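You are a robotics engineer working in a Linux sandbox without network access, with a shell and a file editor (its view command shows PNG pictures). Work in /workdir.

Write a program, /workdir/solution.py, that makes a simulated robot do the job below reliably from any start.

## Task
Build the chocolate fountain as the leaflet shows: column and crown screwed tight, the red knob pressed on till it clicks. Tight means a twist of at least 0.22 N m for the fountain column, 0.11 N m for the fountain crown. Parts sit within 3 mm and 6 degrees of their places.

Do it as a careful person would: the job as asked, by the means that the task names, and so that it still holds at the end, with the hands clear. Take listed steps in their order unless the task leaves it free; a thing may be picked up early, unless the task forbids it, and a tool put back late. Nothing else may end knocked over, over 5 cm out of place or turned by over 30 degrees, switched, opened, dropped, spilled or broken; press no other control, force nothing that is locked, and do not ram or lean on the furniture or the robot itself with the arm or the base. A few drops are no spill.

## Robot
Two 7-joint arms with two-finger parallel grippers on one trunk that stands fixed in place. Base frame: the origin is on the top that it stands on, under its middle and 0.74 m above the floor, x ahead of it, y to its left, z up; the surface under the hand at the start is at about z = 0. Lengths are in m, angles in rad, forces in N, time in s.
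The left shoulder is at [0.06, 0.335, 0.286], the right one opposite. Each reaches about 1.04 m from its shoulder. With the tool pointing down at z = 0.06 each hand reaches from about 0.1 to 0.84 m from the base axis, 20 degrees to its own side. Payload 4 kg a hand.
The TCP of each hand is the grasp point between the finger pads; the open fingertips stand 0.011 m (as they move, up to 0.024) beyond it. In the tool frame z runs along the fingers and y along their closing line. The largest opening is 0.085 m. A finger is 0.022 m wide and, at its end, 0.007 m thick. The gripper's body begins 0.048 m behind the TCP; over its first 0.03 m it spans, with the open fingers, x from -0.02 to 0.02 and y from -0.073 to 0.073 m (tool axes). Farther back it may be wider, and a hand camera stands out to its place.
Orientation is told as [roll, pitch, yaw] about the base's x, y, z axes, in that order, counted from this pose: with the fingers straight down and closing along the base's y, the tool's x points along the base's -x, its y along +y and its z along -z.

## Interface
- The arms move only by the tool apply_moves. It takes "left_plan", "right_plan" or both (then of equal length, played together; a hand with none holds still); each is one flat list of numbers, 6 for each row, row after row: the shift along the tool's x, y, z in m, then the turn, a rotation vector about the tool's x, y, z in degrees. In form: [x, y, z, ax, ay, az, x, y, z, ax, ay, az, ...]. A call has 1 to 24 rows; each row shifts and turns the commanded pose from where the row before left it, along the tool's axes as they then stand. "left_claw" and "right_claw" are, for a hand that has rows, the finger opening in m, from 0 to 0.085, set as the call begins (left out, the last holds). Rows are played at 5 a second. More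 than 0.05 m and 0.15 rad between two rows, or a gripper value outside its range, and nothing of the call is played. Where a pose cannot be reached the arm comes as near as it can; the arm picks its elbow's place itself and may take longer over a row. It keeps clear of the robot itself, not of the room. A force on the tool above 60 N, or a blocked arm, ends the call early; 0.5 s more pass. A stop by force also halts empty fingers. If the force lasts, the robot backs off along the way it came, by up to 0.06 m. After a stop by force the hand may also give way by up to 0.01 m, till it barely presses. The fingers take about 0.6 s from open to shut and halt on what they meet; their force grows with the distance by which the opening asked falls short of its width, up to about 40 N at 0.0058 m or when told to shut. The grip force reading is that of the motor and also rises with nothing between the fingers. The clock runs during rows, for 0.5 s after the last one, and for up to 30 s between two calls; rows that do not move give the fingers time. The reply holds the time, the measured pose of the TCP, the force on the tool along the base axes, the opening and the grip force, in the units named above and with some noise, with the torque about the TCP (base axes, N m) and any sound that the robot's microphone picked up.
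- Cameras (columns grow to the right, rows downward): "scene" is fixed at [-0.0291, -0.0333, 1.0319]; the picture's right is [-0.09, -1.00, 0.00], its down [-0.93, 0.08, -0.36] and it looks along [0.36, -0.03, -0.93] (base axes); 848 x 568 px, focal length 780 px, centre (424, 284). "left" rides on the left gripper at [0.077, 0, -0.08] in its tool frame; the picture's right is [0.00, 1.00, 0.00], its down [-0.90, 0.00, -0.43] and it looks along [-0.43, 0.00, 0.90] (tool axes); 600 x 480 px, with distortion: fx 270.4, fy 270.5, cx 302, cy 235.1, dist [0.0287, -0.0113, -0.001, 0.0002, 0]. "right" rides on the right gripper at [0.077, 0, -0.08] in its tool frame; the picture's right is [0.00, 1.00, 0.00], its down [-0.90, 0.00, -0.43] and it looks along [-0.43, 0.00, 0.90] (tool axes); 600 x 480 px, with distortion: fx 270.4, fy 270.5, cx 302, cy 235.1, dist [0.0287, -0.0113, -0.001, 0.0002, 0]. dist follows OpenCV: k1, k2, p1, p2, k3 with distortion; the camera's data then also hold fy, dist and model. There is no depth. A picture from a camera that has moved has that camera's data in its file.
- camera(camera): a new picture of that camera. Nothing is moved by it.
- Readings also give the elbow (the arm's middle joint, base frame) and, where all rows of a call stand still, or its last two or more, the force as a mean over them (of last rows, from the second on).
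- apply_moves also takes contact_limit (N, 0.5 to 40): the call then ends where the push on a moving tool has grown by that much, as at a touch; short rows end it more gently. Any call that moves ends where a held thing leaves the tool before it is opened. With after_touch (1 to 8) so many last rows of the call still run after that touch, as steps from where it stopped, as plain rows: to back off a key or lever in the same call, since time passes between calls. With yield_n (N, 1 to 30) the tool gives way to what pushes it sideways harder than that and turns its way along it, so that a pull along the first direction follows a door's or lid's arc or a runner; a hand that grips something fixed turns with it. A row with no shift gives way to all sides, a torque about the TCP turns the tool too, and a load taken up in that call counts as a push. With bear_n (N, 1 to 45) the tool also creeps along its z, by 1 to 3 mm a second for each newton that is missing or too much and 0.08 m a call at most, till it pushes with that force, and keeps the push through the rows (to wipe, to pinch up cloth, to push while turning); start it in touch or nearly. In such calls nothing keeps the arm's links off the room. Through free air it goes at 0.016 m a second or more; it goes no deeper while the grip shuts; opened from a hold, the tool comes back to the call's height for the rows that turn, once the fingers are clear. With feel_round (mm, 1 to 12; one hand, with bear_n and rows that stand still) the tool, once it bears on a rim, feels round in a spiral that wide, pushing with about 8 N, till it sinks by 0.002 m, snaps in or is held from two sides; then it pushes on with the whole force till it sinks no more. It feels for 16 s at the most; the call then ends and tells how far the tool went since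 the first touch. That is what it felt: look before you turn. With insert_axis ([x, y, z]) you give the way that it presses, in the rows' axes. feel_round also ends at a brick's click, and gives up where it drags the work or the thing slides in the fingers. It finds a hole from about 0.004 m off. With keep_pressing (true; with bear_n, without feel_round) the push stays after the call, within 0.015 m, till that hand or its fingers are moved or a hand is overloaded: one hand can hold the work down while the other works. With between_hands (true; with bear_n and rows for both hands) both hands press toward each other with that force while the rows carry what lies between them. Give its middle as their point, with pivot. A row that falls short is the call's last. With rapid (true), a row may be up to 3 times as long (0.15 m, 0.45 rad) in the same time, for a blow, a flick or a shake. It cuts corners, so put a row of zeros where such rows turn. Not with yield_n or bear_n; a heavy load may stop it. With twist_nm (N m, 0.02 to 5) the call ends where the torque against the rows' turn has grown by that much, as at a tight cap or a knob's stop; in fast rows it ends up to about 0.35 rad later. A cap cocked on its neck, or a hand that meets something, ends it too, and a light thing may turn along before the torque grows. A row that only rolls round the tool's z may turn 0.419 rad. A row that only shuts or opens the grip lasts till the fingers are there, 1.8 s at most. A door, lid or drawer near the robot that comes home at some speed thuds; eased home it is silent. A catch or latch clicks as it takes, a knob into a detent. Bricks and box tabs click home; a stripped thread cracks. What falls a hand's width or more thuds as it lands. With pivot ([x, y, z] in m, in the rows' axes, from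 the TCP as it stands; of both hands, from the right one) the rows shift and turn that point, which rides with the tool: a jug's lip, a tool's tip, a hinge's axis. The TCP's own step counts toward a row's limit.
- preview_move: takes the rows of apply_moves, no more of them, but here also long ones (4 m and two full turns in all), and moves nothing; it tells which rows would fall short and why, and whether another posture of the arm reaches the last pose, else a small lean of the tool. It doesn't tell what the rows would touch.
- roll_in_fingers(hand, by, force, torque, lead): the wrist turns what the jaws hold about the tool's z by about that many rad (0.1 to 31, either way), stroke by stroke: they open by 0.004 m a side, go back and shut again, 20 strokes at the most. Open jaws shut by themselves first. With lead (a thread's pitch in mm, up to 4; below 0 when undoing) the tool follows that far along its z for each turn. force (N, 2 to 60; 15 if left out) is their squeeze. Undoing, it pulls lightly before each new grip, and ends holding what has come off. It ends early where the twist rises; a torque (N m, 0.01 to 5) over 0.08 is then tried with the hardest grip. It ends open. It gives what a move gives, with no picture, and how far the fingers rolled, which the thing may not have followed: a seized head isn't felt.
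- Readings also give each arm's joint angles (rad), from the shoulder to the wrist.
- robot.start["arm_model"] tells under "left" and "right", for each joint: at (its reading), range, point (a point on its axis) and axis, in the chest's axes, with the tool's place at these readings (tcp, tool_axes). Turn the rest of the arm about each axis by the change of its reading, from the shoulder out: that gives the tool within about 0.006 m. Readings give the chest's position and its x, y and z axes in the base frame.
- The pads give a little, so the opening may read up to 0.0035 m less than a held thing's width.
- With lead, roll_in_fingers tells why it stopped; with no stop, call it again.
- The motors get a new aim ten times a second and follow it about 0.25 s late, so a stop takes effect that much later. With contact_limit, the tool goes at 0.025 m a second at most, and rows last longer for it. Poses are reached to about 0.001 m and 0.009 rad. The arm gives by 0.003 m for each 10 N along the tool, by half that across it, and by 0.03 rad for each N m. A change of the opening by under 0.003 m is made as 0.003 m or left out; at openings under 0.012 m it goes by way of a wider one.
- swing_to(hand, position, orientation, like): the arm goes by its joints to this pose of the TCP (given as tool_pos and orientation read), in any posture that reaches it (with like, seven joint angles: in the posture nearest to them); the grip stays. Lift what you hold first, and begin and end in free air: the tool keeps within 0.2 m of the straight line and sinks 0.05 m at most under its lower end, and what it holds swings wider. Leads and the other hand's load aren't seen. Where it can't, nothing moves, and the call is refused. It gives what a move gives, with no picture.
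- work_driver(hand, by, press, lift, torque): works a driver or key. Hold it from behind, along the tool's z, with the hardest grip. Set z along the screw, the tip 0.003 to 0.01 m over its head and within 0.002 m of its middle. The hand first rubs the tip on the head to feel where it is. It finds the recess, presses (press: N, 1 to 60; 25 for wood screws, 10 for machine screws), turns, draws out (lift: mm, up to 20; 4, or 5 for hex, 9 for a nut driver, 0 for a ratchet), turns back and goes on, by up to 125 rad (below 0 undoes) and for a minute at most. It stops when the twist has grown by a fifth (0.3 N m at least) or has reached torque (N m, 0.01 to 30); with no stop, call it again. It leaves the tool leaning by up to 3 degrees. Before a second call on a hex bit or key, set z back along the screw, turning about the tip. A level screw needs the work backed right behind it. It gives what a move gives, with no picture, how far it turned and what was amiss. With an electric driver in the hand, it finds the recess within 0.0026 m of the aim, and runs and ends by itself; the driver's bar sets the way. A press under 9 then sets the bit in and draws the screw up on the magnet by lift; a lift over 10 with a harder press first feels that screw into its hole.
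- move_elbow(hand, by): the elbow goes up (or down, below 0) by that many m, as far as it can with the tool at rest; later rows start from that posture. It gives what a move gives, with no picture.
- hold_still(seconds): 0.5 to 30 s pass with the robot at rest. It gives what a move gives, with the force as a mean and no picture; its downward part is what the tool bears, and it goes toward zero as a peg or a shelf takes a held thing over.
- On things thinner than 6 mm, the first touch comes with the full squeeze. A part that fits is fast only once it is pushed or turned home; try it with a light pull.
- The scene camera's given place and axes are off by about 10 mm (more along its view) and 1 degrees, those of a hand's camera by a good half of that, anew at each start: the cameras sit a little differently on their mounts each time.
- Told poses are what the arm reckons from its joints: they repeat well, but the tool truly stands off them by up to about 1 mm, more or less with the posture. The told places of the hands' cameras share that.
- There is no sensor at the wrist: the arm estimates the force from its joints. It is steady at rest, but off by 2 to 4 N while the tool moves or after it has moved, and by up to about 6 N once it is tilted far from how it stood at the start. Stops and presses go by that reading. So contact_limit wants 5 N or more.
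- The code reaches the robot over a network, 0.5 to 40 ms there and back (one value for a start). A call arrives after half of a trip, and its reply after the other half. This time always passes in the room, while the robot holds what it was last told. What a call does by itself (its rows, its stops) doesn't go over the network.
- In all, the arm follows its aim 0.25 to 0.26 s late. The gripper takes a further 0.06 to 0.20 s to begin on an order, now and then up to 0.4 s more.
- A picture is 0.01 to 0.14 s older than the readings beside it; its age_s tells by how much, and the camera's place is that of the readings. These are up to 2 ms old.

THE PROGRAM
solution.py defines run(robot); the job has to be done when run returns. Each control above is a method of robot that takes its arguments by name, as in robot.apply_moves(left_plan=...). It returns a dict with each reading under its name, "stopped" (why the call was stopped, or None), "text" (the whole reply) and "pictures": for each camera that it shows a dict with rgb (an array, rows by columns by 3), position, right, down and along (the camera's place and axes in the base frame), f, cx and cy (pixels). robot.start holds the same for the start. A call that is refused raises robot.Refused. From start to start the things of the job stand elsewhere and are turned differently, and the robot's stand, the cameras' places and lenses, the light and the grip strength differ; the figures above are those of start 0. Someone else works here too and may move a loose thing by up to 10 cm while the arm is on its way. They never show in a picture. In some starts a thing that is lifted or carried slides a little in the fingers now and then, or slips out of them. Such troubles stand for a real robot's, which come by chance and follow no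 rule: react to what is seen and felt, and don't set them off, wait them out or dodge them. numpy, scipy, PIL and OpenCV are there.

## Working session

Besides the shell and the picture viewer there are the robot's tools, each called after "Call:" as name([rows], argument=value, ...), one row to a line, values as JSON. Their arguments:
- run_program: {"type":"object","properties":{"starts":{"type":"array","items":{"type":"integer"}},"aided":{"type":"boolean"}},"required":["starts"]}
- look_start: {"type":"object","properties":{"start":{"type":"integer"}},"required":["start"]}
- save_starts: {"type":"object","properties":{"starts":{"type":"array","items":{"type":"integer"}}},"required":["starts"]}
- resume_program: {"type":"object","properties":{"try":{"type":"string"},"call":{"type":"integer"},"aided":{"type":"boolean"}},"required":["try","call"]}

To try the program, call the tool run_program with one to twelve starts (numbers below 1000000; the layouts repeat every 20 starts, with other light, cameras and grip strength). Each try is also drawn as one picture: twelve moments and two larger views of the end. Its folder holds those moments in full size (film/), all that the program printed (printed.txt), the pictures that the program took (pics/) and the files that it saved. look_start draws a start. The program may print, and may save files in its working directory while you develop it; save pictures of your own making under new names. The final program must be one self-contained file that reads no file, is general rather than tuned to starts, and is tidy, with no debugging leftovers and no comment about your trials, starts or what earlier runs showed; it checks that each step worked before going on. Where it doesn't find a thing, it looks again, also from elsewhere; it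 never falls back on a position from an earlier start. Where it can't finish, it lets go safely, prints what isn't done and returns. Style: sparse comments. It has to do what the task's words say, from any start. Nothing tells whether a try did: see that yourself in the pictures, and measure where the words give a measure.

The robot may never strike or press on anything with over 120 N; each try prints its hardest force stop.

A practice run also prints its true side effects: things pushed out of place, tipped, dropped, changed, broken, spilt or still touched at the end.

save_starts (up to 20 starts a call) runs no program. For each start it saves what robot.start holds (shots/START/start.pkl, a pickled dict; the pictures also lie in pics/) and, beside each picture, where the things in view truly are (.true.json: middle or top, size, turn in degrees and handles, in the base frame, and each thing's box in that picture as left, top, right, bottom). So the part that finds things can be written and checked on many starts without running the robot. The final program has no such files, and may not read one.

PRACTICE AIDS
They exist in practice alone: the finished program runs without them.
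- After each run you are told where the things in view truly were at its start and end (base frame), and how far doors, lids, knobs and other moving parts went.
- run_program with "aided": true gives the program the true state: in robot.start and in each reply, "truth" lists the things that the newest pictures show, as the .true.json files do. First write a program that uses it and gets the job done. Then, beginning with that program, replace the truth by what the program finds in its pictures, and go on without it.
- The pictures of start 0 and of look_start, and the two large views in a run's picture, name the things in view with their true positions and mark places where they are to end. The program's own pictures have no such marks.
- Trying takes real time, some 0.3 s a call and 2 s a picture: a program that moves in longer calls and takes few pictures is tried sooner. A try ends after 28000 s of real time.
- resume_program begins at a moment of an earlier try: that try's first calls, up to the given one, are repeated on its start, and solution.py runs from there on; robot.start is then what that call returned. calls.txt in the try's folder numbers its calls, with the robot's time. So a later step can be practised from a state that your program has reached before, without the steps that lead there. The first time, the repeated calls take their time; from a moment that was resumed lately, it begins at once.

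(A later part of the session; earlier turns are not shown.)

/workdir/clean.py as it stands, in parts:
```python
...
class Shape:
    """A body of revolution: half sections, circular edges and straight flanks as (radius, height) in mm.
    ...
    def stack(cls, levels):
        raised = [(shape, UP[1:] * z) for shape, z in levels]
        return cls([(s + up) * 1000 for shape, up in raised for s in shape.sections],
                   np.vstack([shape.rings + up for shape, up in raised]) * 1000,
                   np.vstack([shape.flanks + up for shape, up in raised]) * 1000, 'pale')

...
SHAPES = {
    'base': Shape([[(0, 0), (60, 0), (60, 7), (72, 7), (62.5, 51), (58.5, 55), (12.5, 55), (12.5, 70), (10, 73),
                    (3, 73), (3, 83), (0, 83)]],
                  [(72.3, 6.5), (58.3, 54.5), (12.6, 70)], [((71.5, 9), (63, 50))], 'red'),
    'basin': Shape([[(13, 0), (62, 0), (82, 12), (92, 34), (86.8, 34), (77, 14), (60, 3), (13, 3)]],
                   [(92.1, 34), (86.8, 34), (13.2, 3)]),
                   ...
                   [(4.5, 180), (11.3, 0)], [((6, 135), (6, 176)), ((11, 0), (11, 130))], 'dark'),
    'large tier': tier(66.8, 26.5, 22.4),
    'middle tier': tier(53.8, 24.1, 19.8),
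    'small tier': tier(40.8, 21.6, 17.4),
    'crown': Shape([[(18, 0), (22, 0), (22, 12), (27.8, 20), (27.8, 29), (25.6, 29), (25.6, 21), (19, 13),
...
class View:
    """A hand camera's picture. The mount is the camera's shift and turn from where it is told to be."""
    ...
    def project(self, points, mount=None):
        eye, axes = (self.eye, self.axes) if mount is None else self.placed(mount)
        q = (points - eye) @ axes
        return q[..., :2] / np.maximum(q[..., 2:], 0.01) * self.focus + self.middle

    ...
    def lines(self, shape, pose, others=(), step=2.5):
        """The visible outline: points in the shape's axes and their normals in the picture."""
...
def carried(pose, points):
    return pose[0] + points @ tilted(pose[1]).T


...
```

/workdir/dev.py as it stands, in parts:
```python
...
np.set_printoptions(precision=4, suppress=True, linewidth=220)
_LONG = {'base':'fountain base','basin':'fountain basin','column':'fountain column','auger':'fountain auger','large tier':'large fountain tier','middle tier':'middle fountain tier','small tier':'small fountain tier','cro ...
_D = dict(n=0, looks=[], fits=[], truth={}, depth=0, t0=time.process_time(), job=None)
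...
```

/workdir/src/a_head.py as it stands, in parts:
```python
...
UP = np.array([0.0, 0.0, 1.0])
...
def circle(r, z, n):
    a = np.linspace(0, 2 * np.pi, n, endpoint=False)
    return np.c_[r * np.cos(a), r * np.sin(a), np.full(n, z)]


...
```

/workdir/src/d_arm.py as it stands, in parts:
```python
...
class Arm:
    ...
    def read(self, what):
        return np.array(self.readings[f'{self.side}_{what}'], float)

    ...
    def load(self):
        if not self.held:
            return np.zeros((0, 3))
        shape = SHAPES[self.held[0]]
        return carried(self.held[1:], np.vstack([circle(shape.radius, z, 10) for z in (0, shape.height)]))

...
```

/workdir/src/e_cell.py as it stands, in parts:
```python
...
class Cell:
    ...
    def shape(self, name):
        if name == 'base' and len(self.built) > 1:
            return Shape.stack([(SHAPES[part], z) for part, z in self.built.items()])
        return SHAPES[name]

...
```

```bash
cd /workdir && cat > vt.py <<'E'
import pickle,functools,time,sys,glob
exec('\n'.join(open(f'/workdir/src/{f}.py').read() for f in ('a_head','b_shape','c_vision')))
np.set_printoptions(precision=4,suppress=True,linewidth=200)
LONG={'base':'fountain base','basin':'fountain basin','column':'fountain column','auger':'fountain auger','large tier':'large fountain tier','middle tier':'middle fountain tier','small tier':'small fountain tier','crown':'fountain crown','knob':'auger knob'}
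@functools.lru_cache(3)
def LOG(run): return pickle.load(open(glob.glob(f'/workdir/runs/{int(run):03d}_*/log.pkl')[0],'rb'))
def V(run,i,mount=None):
    L=LOG(run)['looks'][i]; P=dict(L['picture']); P['rgb']=cv2.imdecode(P['rgb'],1)
    v=View(P,L['tool'],L['opening'],L['mount'] if mount is None else mount); v.truth=L['truth']; v.side=L['side']; return v
def shape_of(name,built):
    return Shape.stack([(SHAPES[p],z) for p,z in built.items()]) if name.startswith('stack') else SHAPES[name]
def crop(v,pts,size=420,pad=1.15):
    u=v.project(pts); lo,hi=u.min(0),u.max(0); m=(lo+hi)/2; half=min(max(hi-lo)/2*pad+4,300); s=size/(2*half)
    M=np.array([[s,0,size/2-s*m[0]],[0,s,size/2-s*m[1]]])
    return cv2.warpAffine((255*(v.image[...,::-1]/255.)**0.75).astype('u1'),M,(size,size),flags=cv2.INTER_CUBIC),M
def overlay(v,shape,pose,size=420,text=None,others=(),draw=True):
    im,M=crop(v,carried(pose,np.vstack([circle(r,z,16) for r,z in np.vstack(shape.sections)])),size)
    if draw:
        p,_=v.lines(shape,pose,others)
        if len(p):
            for q in v.project(carried(pose,p)): cv2.circle(im,tuple(np.rint(M@[*q,1]).astype(int)),1,(0,255,0),-1)
    if text: cv2.putText(im,text,(4,14),0,0.45,(0,255,255),1)
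    return im
def grid(ims,cols,out='v/a.png'):
    ims=list(ims)
    while len(ims)%cols: ims.append(np.zeros_like(ims[0]))
    cv2.imwrite(out,np.vstack([np.hstack(ims[i:i+cols]) for i in range(0,len(ims),cols)]))
E
cat > a1.py <<'E'
from vt import *
L=LOG(17)
print(L['looks'][23]['truth'].get('fountain auger'))
ims=[]
for f in L['fits']:
    if f['name']=='auger' and len(f['views'])==1 and f['views'][0] in (23,24,25,26,27,33):
        v=V(17,f['views'][0]); ims.append(overlay(v,SHAPES['auger'],f['pose'],500,str(f['views'])))
        print(f['views'],f['pose'],v.truth.get('fountain auger'))
grid(ims,3)
E
python3 a1.py
```

```text
{'name': 'fountain auger', 'centre': [0.329, 0.07, 0.097], 'size': [0.023, 0.023, 0.18], 'yaw': -92.0, 'tilt': 0, 'foot_top_z': [0.007, 0.187]}
[23] (array([0.3254, 0.0616, 0.0051]), array([0.0135, 0.0282, 0.9995])) {'name': 'fountain auger', 'centre': [0.329, 0.07, 0.097], 'size': [0.023, 0.023, 0.18], 'yaw': -92.0, 'tilt': 0, 'foot_top_z': [0.007, 0.187]}
[24] (array([0.3254, 0.0612, 0.0056]), array([0.0125, 0.0225, 0.9997])) {'name': 'fountain auger', 'centre': [0.329, 0.07, 0.097], 'size': [0.023, 0.023, 0.18], 'yaw': -92.0, 'tilt': 0, 'foot_top_z': [0.007, 0.187]}
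[25] (array([0.3264, 0.0632, 0.0404]), array([0.0095, 0.0148, 0.9998])) {'name': 'fountain auger', 'centre': [0.33, 0.07, 0.132], 'size': [0.023, 0.023, 0.18], 'yaw': -92.0, 'tilt': 0, 'foot_top_z': [0.042, 0.222]}
[26] (array([ 0.4105, -0.1174,  0.2282]), array([-0.0011, -0.0023,  1.    ])) {'name': 'fountain auger', 'centre': [0.411, -0.112, 0.319], 'size': [0.023, 0.023, 0.18], 'yaw': -77.0, 'tilt': 1, 'foot_top_z': [0.229, 0.409]}
[27] (array([ 0.4111, -0.0991,  0.2143]), array([-0.0026, -0.0018,  1.    ])) {'name': 'fountain auger', 'centre': [0.412, -0.094, 0.306], 'size': [0.023, 0.023, 0.18], 'yaw': -77.0, 'tilt': 1, 'foot_top_z': [0.215, 0.396]}
[33] (array([ 0.4112, -0.093 ,  0.215 ]), array([ 0.0045, -0.0373,  0.9993])) {'name': 'fountain auger', 'centre': [0.412, -0.094, 0.306], 'size': [0.023, 0.023, 0.18], 'yaw': -88.0, 'tilt': 1, 'foot_top_z': [0.216, 0.396]}
```

View /workdir/v/a.png

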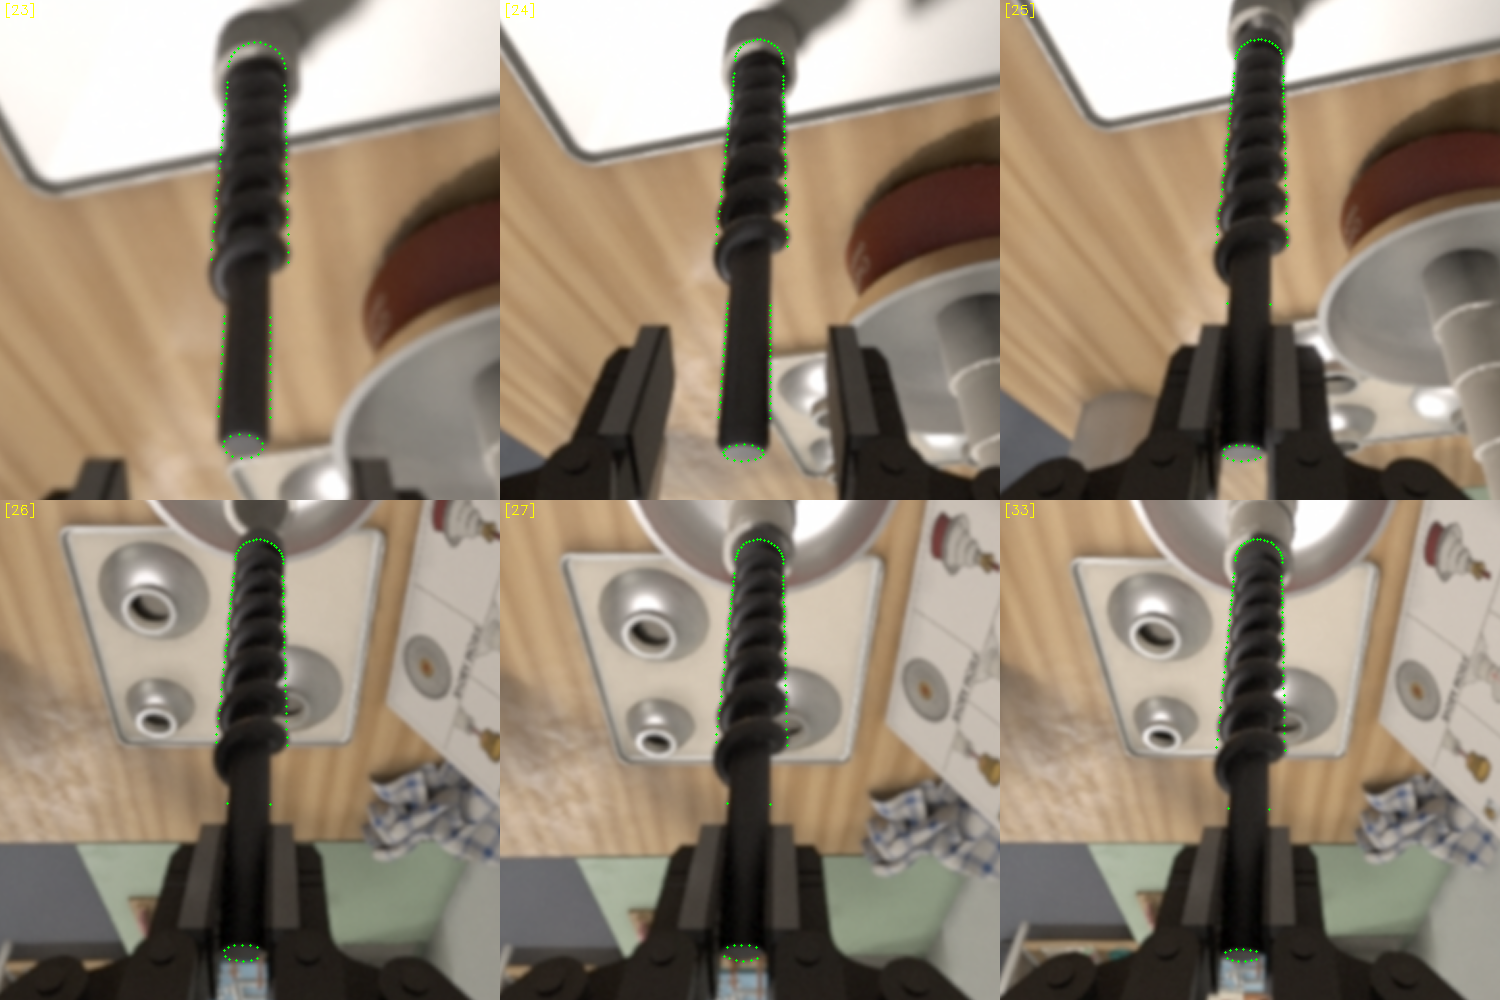

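```bash
cd /workdir && cat > a1.py <<'E'
from vt import *
L=LOG(17)
ims=[]
for i in (23,24,25,26,27,34):
    v=V(17,i); t=v.truth['fountain auger']; print(i,t)
    foot=np.array(t['centre'])-UP*0.09+[-0.0008,-0.0008,-0.0005]
    im,M=crop(v,foot+np.vstack([circle(0.02,0,12),circle(0.02,0.04,12)]),500)
    im=(255*(im/255.)**0.7).astype('u1')
    for r,z,c in ((0.0113,0,(0,255,0)),(0.006,0,(0,0,255)),(0.0113,0.013,(255,255,0))):
        for q in v.project(foot+circle(r,z,24)): cv2.circle(im,tuple(np.rint(M@[*q,1]).astype(int)),1,c,-1)
    ims.append(im)
grid(ims,3)
E
python3 a1.py; cut -c1-260 runs/017*/printed.txt | sed -n 200,240p
```

```text
23 {'name': 'fountain auger', 'centre': [0.329, 0.07, 0.097], 'size': [0.023, 0.023, 0.18], 'yaw': -92.0, 'tilt': 0, 'foot_top_z': [0.007, 0.187]}
24 {'name': 'fountain auger', 'centre': [0.329, 0.07, 0.097], 'size': [0.023, 0.023, 0.18], 'yaw': -92.0, 'tilt': 0, 'foot_top_z': [0.007, 0.187]}
25 {'name': 'fountain auger', 'centre': [0.33, 0.07, 0.132], 'size': [0.023, 0.023, 0.18], 'yaw': -92.0, 'tilt': 0, 'foot_top_z': [0.042, 0.222]}
26 {'name': 'fountain auger', 'centre': [0.411, -0.112, 0.319], 'size': [0.023, 0.023, 0.18], 'yaw': -77.0, 'tilt': 1, 'foot_top_z': [0.229, 0.409]}
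27 {'name': 'fountain auger', 'centre': [0.412, -0.094, 0.306], 'size': [0.023, 0.023, 0.18], 'yaw': -77.0, 'tilt': 1, 'foot_top_z': [0.215, 0.396]}
34 {'name': 'fountain auger', 'centre': [0.412, -0.099, 0.163], 'size': [0.023, 0.023, 0.18], 'yaw': -88.0, 'tilt': 0, 'foot_top_z': [0.073, 0.253]}
  #196 383s l go<settle<line_up p[ 0.4098 -0.0951  0.3977] o[ -0.1 -20.8 -89.6] F[0.8, 0.3, -1.7] w0.0116 q[ 0.7  0.4  0.   1.2 -0.3  1.4 -2.3] 
  #197 383s l go<settle<line_up p[ 0.4127 -0.0955  0.3999] o[  0.  -20.8 -89.6] F[-0.7, 0.7, -1.8] w0.0116 q[ 0.7  0.4  0.   1.1 -0.3  1.4 -2.3] 
  #198 384s l go<settle<line_up p[ 0.4117 -0.0945  0.3982] o[  0.  -20.8 -89.6] F[0.4, -0.4, -1.1] w0.0116 q[ 0.7  0.4  0.   1.2 -0.3  1.4 -2.3] 
  #199 385s l go<lower<put_on p[ 0.4117 -0.0941  0.3868] o[  0.  -20.8 -89.6] F[-0.5, -0.2, -0.8] w0.0116 q[ 0.7  0.4  0.   1.2 -0.3  1.3 -2.3] 
     fit v[33] in_hand<put_on auger: 0.61 [ 0.4112 -0.093   0.215 ] ax[ 0.004 -0.037] err [-0.4 -2.4 -1.1] tilt 1
     fit v[33] seat<put_on column: 0.61 [ 0.4109 -0.099   0.058 ] ax[-0.  0.] err [-1.1 -1.  -0.5] tilt 0
  #202 387s l go<settle<line_up p[ 0.41   -0.0943  0.3866] o[  0.7 -23.  -90. ] F[-1.2, 0.9, -2.3] w0.0116 q[ 0.7  0.4  0.   1.2 -0.3  1.3 -2.2] 
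  #203 388s l go<settle<line_up p[ 0.4093 -0.0929  0.3867] o[  0.7 -22.9 -89.9] F[-0.9, 0.4, -2.2] w0.0116 q[ 0.7  0.4  0.   1.2 -0.3  1.3 -2.2] 
  #204 388s l go<settle<line_up p[ 0.4092 -0.0943  0.3864] o[  0.7 -22.9 -89.9] F[-0.6, 1.1, -1.8] w0.0116 q[ 0.7  0.4  0.   1.2 -0.3  1.3 -2.2] 
  #205 389s l go<settle<line_up p[ 0.4093 -0.093   0.3863] o[  0.6 -22.9 -89.9] F[-1.1, 0.9, -1.8] w0.0116 q[ 0.7  0.4  0.   1.2 -0.3  1.3 -2.2] 
  #206 392s l lower<insert<put_on p[ 0.4094 -0.0945  0.3363] o[  0.6 -22.9 -89.9] F[0.6, 1.0, -0.9] w0.0116 q[ 0.7  0.4  0.   1.4 -0.3  1.1 -2.2] 
  #207 395s l lower<insert<put_on p[ 0.4098 -0.0943  0.2863] o[  0.6 -22.9 -89.9] F[1.3, 1.0, -0.1] w0.0116 q[ 0.7  0.4  0.   1.5 -0.4  1.  -2.1] 
  #208 398s l lower<insert<put_on p[ 0.4095 -0.0948  0.2439] o[  0.5 -23.1 -89.8] F[1.1, -0.5, 4.0] w0.0116 q[ 0.7  0.4 -0.   1.6 -0.4  0.9 -2.1] 
  #209 399s l lower<insert<put_on p[ 0.4099 -0.0943  0.2439] o[  0.4 -23.3 -89.9] F[-0.9, -1.1, 9.0] w0.0116 q[ 0.7  0.4 -0.   1.6 -0.4  0.9 -2.1] 
  #210 401s l release<put_on<run p[ 0.4094 -0.0929  0.2387] o[  0.4 -23.2 -89.5] F[0.5, 0.2, 0.0] w0.0400 q[ 0.7  0.4 -0.   1.6 -0.4  0.9 -2.1] 
  #211 402s l go<release<put_on p[ 0.4098 -0.0743  0.2891] o[  0.4 -23.2 -89.5] F[1.2, 1.4, -2.2] w0.0400 q[ 0.7  0.4  0.   1.5 -0.4  1.  -2.1] 
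     fit v[34] release<put_on auger: 0.77 [ 0.411  -0.0998  0.0697] ax[ 0.002 -0.031] err [-0.8 -3.6 -3.4] tilt 0
== put_on large tier cpu 40
  #214 410s l swing<swing<park p[0.2498 0.3085 0.4502] o[   0.2    0.1 -179.8] F[0.2, -0.4, -1.7] w0.0400 q[ 0.1 -0.3  0.   1.6 -0.   1.8 -0.1] dq 0.00 
  #215 416s r swing<swing<travel p[ 0.4337 -0.458   0.2976] o[ -0.4  64.6 -90.4] F[-1.1, 3.1, 1.2] w0.0852 q[-0.9  0.7 -0.   1.4 -0.7  1.9  2.5] dq 0.04 
  #216 417s r grip<pick<put_on p[ 0.4336 -0.4579  0.2978] o[ -0.4  64.6 -90.4] F[-1.2, 3.3, 1.1] w0.0852 q[-0.9  0.7 -0.   1.4 -0.7  1.9  2.5] 
  #217 419s r go<pick<put_on p[ 0.4327 -0.4582  0.0699] o[ -0.4  64.8 -90.3] F[-1.1, 3.3, 1.7] w0.0852 q[-0.8  1.1 -0.   1.4 -0.6  1.6  2.8] 
     fit v[35] locate<pick large tier: 0.71 [ 0.4324 -0.3931  0.0032] ax[-0.002  0.   ] err [ 0.4 -2.1 -0.8] tilt 0
  #220 424s r go<pick<put_on p[ 0.4329 -0.402   0.0437] o[ -0.4  64.6 -90.4] F[-1.6, 4.2, 2.3] w0.0852 q[-0.8  1.1 -0.1  1.6 -0.7  1.4  2.8] 
     fit v[36] locate<pick large tier: 0.77 [ 0.4322 -0.3934  0.0041] ax[-0.003  0.003] err [ 0.2 -2.3  0.1] tilt 0
  #223 426s r go<settle<pick p[ 0.4318 -0.4019  0.0447] o[ -0.4  64.6 -90.4] F[-1.9, 4.7, 1.8] w0.0852 q[-0.8  1.1 -0.1  1.6 -0.7  1.4  2.8] 
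  #224 428s r grip<pick<put_on p[ 0.4319 -0.402   0.0448] o[ -0.4  64.6 -90.4] F[-1.6, 4.6, 2.1] w0.0532 q[-0.8  1.1 -0.1  1.6 -0.7  1.4  2.8] 
  #225 429s r go<pick<put_on p[ 0.4318 -0.4019  0.0799] o[ -0.3  64.5 -90.4] F[-1.8, 3.7, -0.2] w0.0532 q[-0.8  1.1 -0.1  1.6 -0.7  1.4  2.8] 
     fit v[37] in_hand<pick large tier: 0.75 [ 0.432  -0.3931  0.0387] ax[-0.002  0.004] err [-0.1 -2.   0.7] tilt 0
  #228 432s r go<rise<pick p[ 0.4311 -0.402   0.3144] o[ -0.3  64.6 -90.4] F[-0.9, 3.2, -1.0] w0.0532 q[-0.8  0.6 -0.1  1.5 -0.7  1.8  2.4] 
  #229 434s r swing<swing<travel p[ 0.4607 -0.2806  0.3141] o[ -0.9  64.6 -76.1] F[-1.1, 2.9, 0.8] w0.0532 q[-0.4  0.7 -0.   1.5 -0.8  1.8  2.4] dq 0.02 
     fit v[38] in_hand<put_on large tier: 0.74 [ 0.4585 -0.2728  0.2732] ax[0.001 0.003] err [ 1.5 -2.7  0.2] tilt 0
     fit v[38] locate<put_on stack4: 0.70 [ 0.4144 -0.1007 -0.0002] ax[-0.006 -0.   ] err [ 2.2 -2.7 -0.7] tilt 0
     fit v[38] seat<put_on column: 0.79 [ 0.4135 -0.101   0.0585] ax[-0.001 -0.   ] err [ 1.5 -3.   0. ] tilt 0
  #232 438s r go<settle<line_up p[ 0.4153 -0.1099  0.3136] o[ -1.   64.7 -76.2] F[-1.5, 3.3, -1.1] w0.0532 q[-0.2  0.5 -0.1  1.8 -1.   1.5  2.3] 
  #233 439s r go<settle<line_up p[ 0.4155 -0.1085  0.3144] o[ -0.9  64.6 -76.1] F[-1.2, 3.5, -1.4] w0.0532 q[-0.2  0.5 -0.1  1.8 -1.   1.5  2.3] 
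  #234 440s r go<settle<line_up p[ 0.4144 -0.1073  0.3138] o[ -0.9  64.6 -76.1] F[-1.3, 3.3, -1.5] w0.0532 q[-0.2  0.5 -0.1  1.8 -1.   1.5  2.3] 
  #235 441s r go<settle<line_up p[ 0.4156 -0.1098  0.3131] o[ -1.   64.7 -76.2] F[-2.7, 3.6, -1.0] w0.0532 q[-0.2  0.5 -0.1  1.8 -1.   1.5  2.3] 
  #236 444s r lower<put_on<run p[ 0.4162 -0.1087  0.2624] o[ -1.   64.7 -76.2] F[-0.5, 3.9, 1.1] w0.0532 q[-0.2  0.6 -0.1  1.9 -1.   1.4  2.5] 
  #237 446s r lower<put_on<run p[ 0.4169 -0.1088  0.2322] o[ -0.9  64.7 -76.1] F[-1.9, 3.4, -0.1] w0.0532 q[-0.2  0.6 -0.1  1.9 -1.   1.4  2.5] 
     fit v[39] in_hand<put_on large tier: 0.73 [ 0.4142 -0.1006  0.1921] ax[0.002 0.003] err [ 0.2 -2.5  0.1] tilt 0
```

View /workdir/v/a.png

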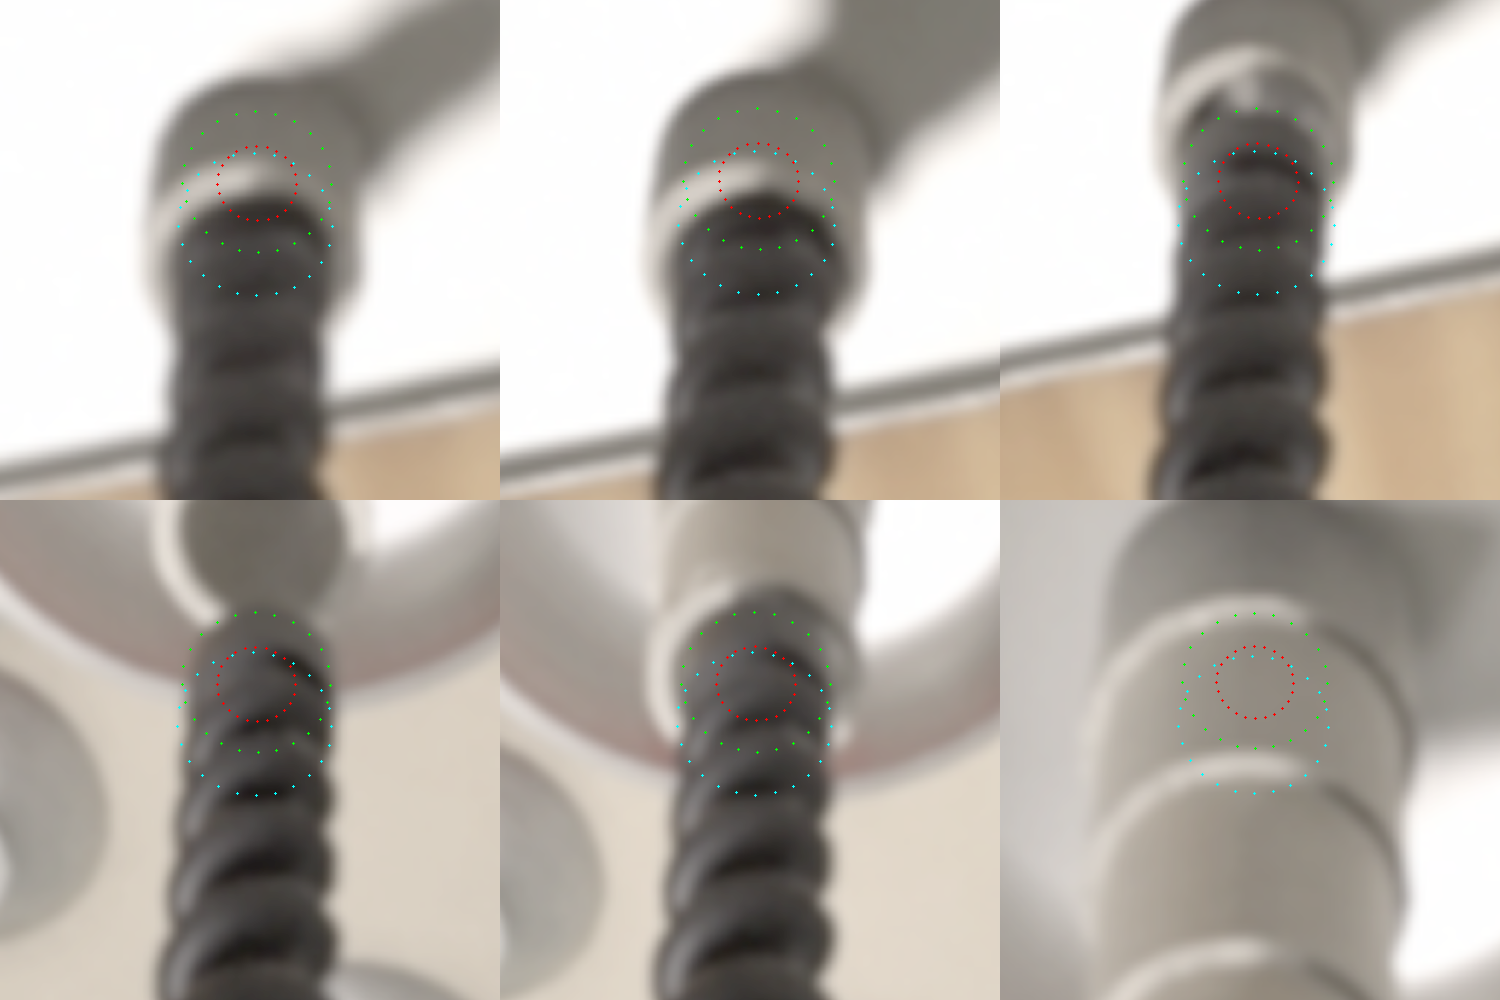

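```bash
cd /workdir && cat > a1.py <<'E'
from vt import *
L=LOG(17)
ims=[]
for f in L['fits']:
  if f['name']=='auger' and len(f['views'])==1 and f['views'][0] in (25,26,27):
   for z0,z1,rr in ((0,0.04,0.02),(0.165,0.18,0.008)):
    i=f['views'][0]
    v=V(17,i); t=v.truth['fountain auger']
    foot=np.array(t['centre'])-UP*0.09+[-0.0008,-0.0008,-0.0005]
    im,M=crop(v,foot+np.vstack([circle(rr,z0,12),circle(rr,z1,12)]),500)
    im=(255*(im/255.)**0.7).astype('u1')
    for pose,c in (((foot,UP),(0,255,0)),(f['pose'],(0,0,255))):
      for r,z in ((0.0113,0),(0.0045,0.18),(0.006,0.177)):
        for q in v.project(carried(pose,circle(r,z,24))): cv2.circle(im,tuple(np.rint(M@[*q,1]).astype(int)),1,c,-1)
    ims.append(im)
   print(v.eye,f['start'],f['extra'])
grid(ims[::2]+ims[1::2],3)
E
python3 a1.py
```

```text
[0.3663 0.1791 0.265 ] (array([0.3254, 0.0618, 0.04  ]), array([0.012 , 0.0206, 0.9997])) ((0.002, 0.002, 0.02), 0.1740077834268304)
[0.4171 0.0001 0.4548] (array([ 0.4104, -0.1176,  0.2276]), array([-0.0021, -0.0033,  1.    ])) ((0.002, 0.002, 0.02), 0.17350923950402963)
[0.4176 0.0185 0.4411] (array([ 0.4114, -0.0992,  0.2147]), array([-0.0021, -0.0013,  1.    ])) ((0.002, 0.002, 0.02), 0.17293661885854555)
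```

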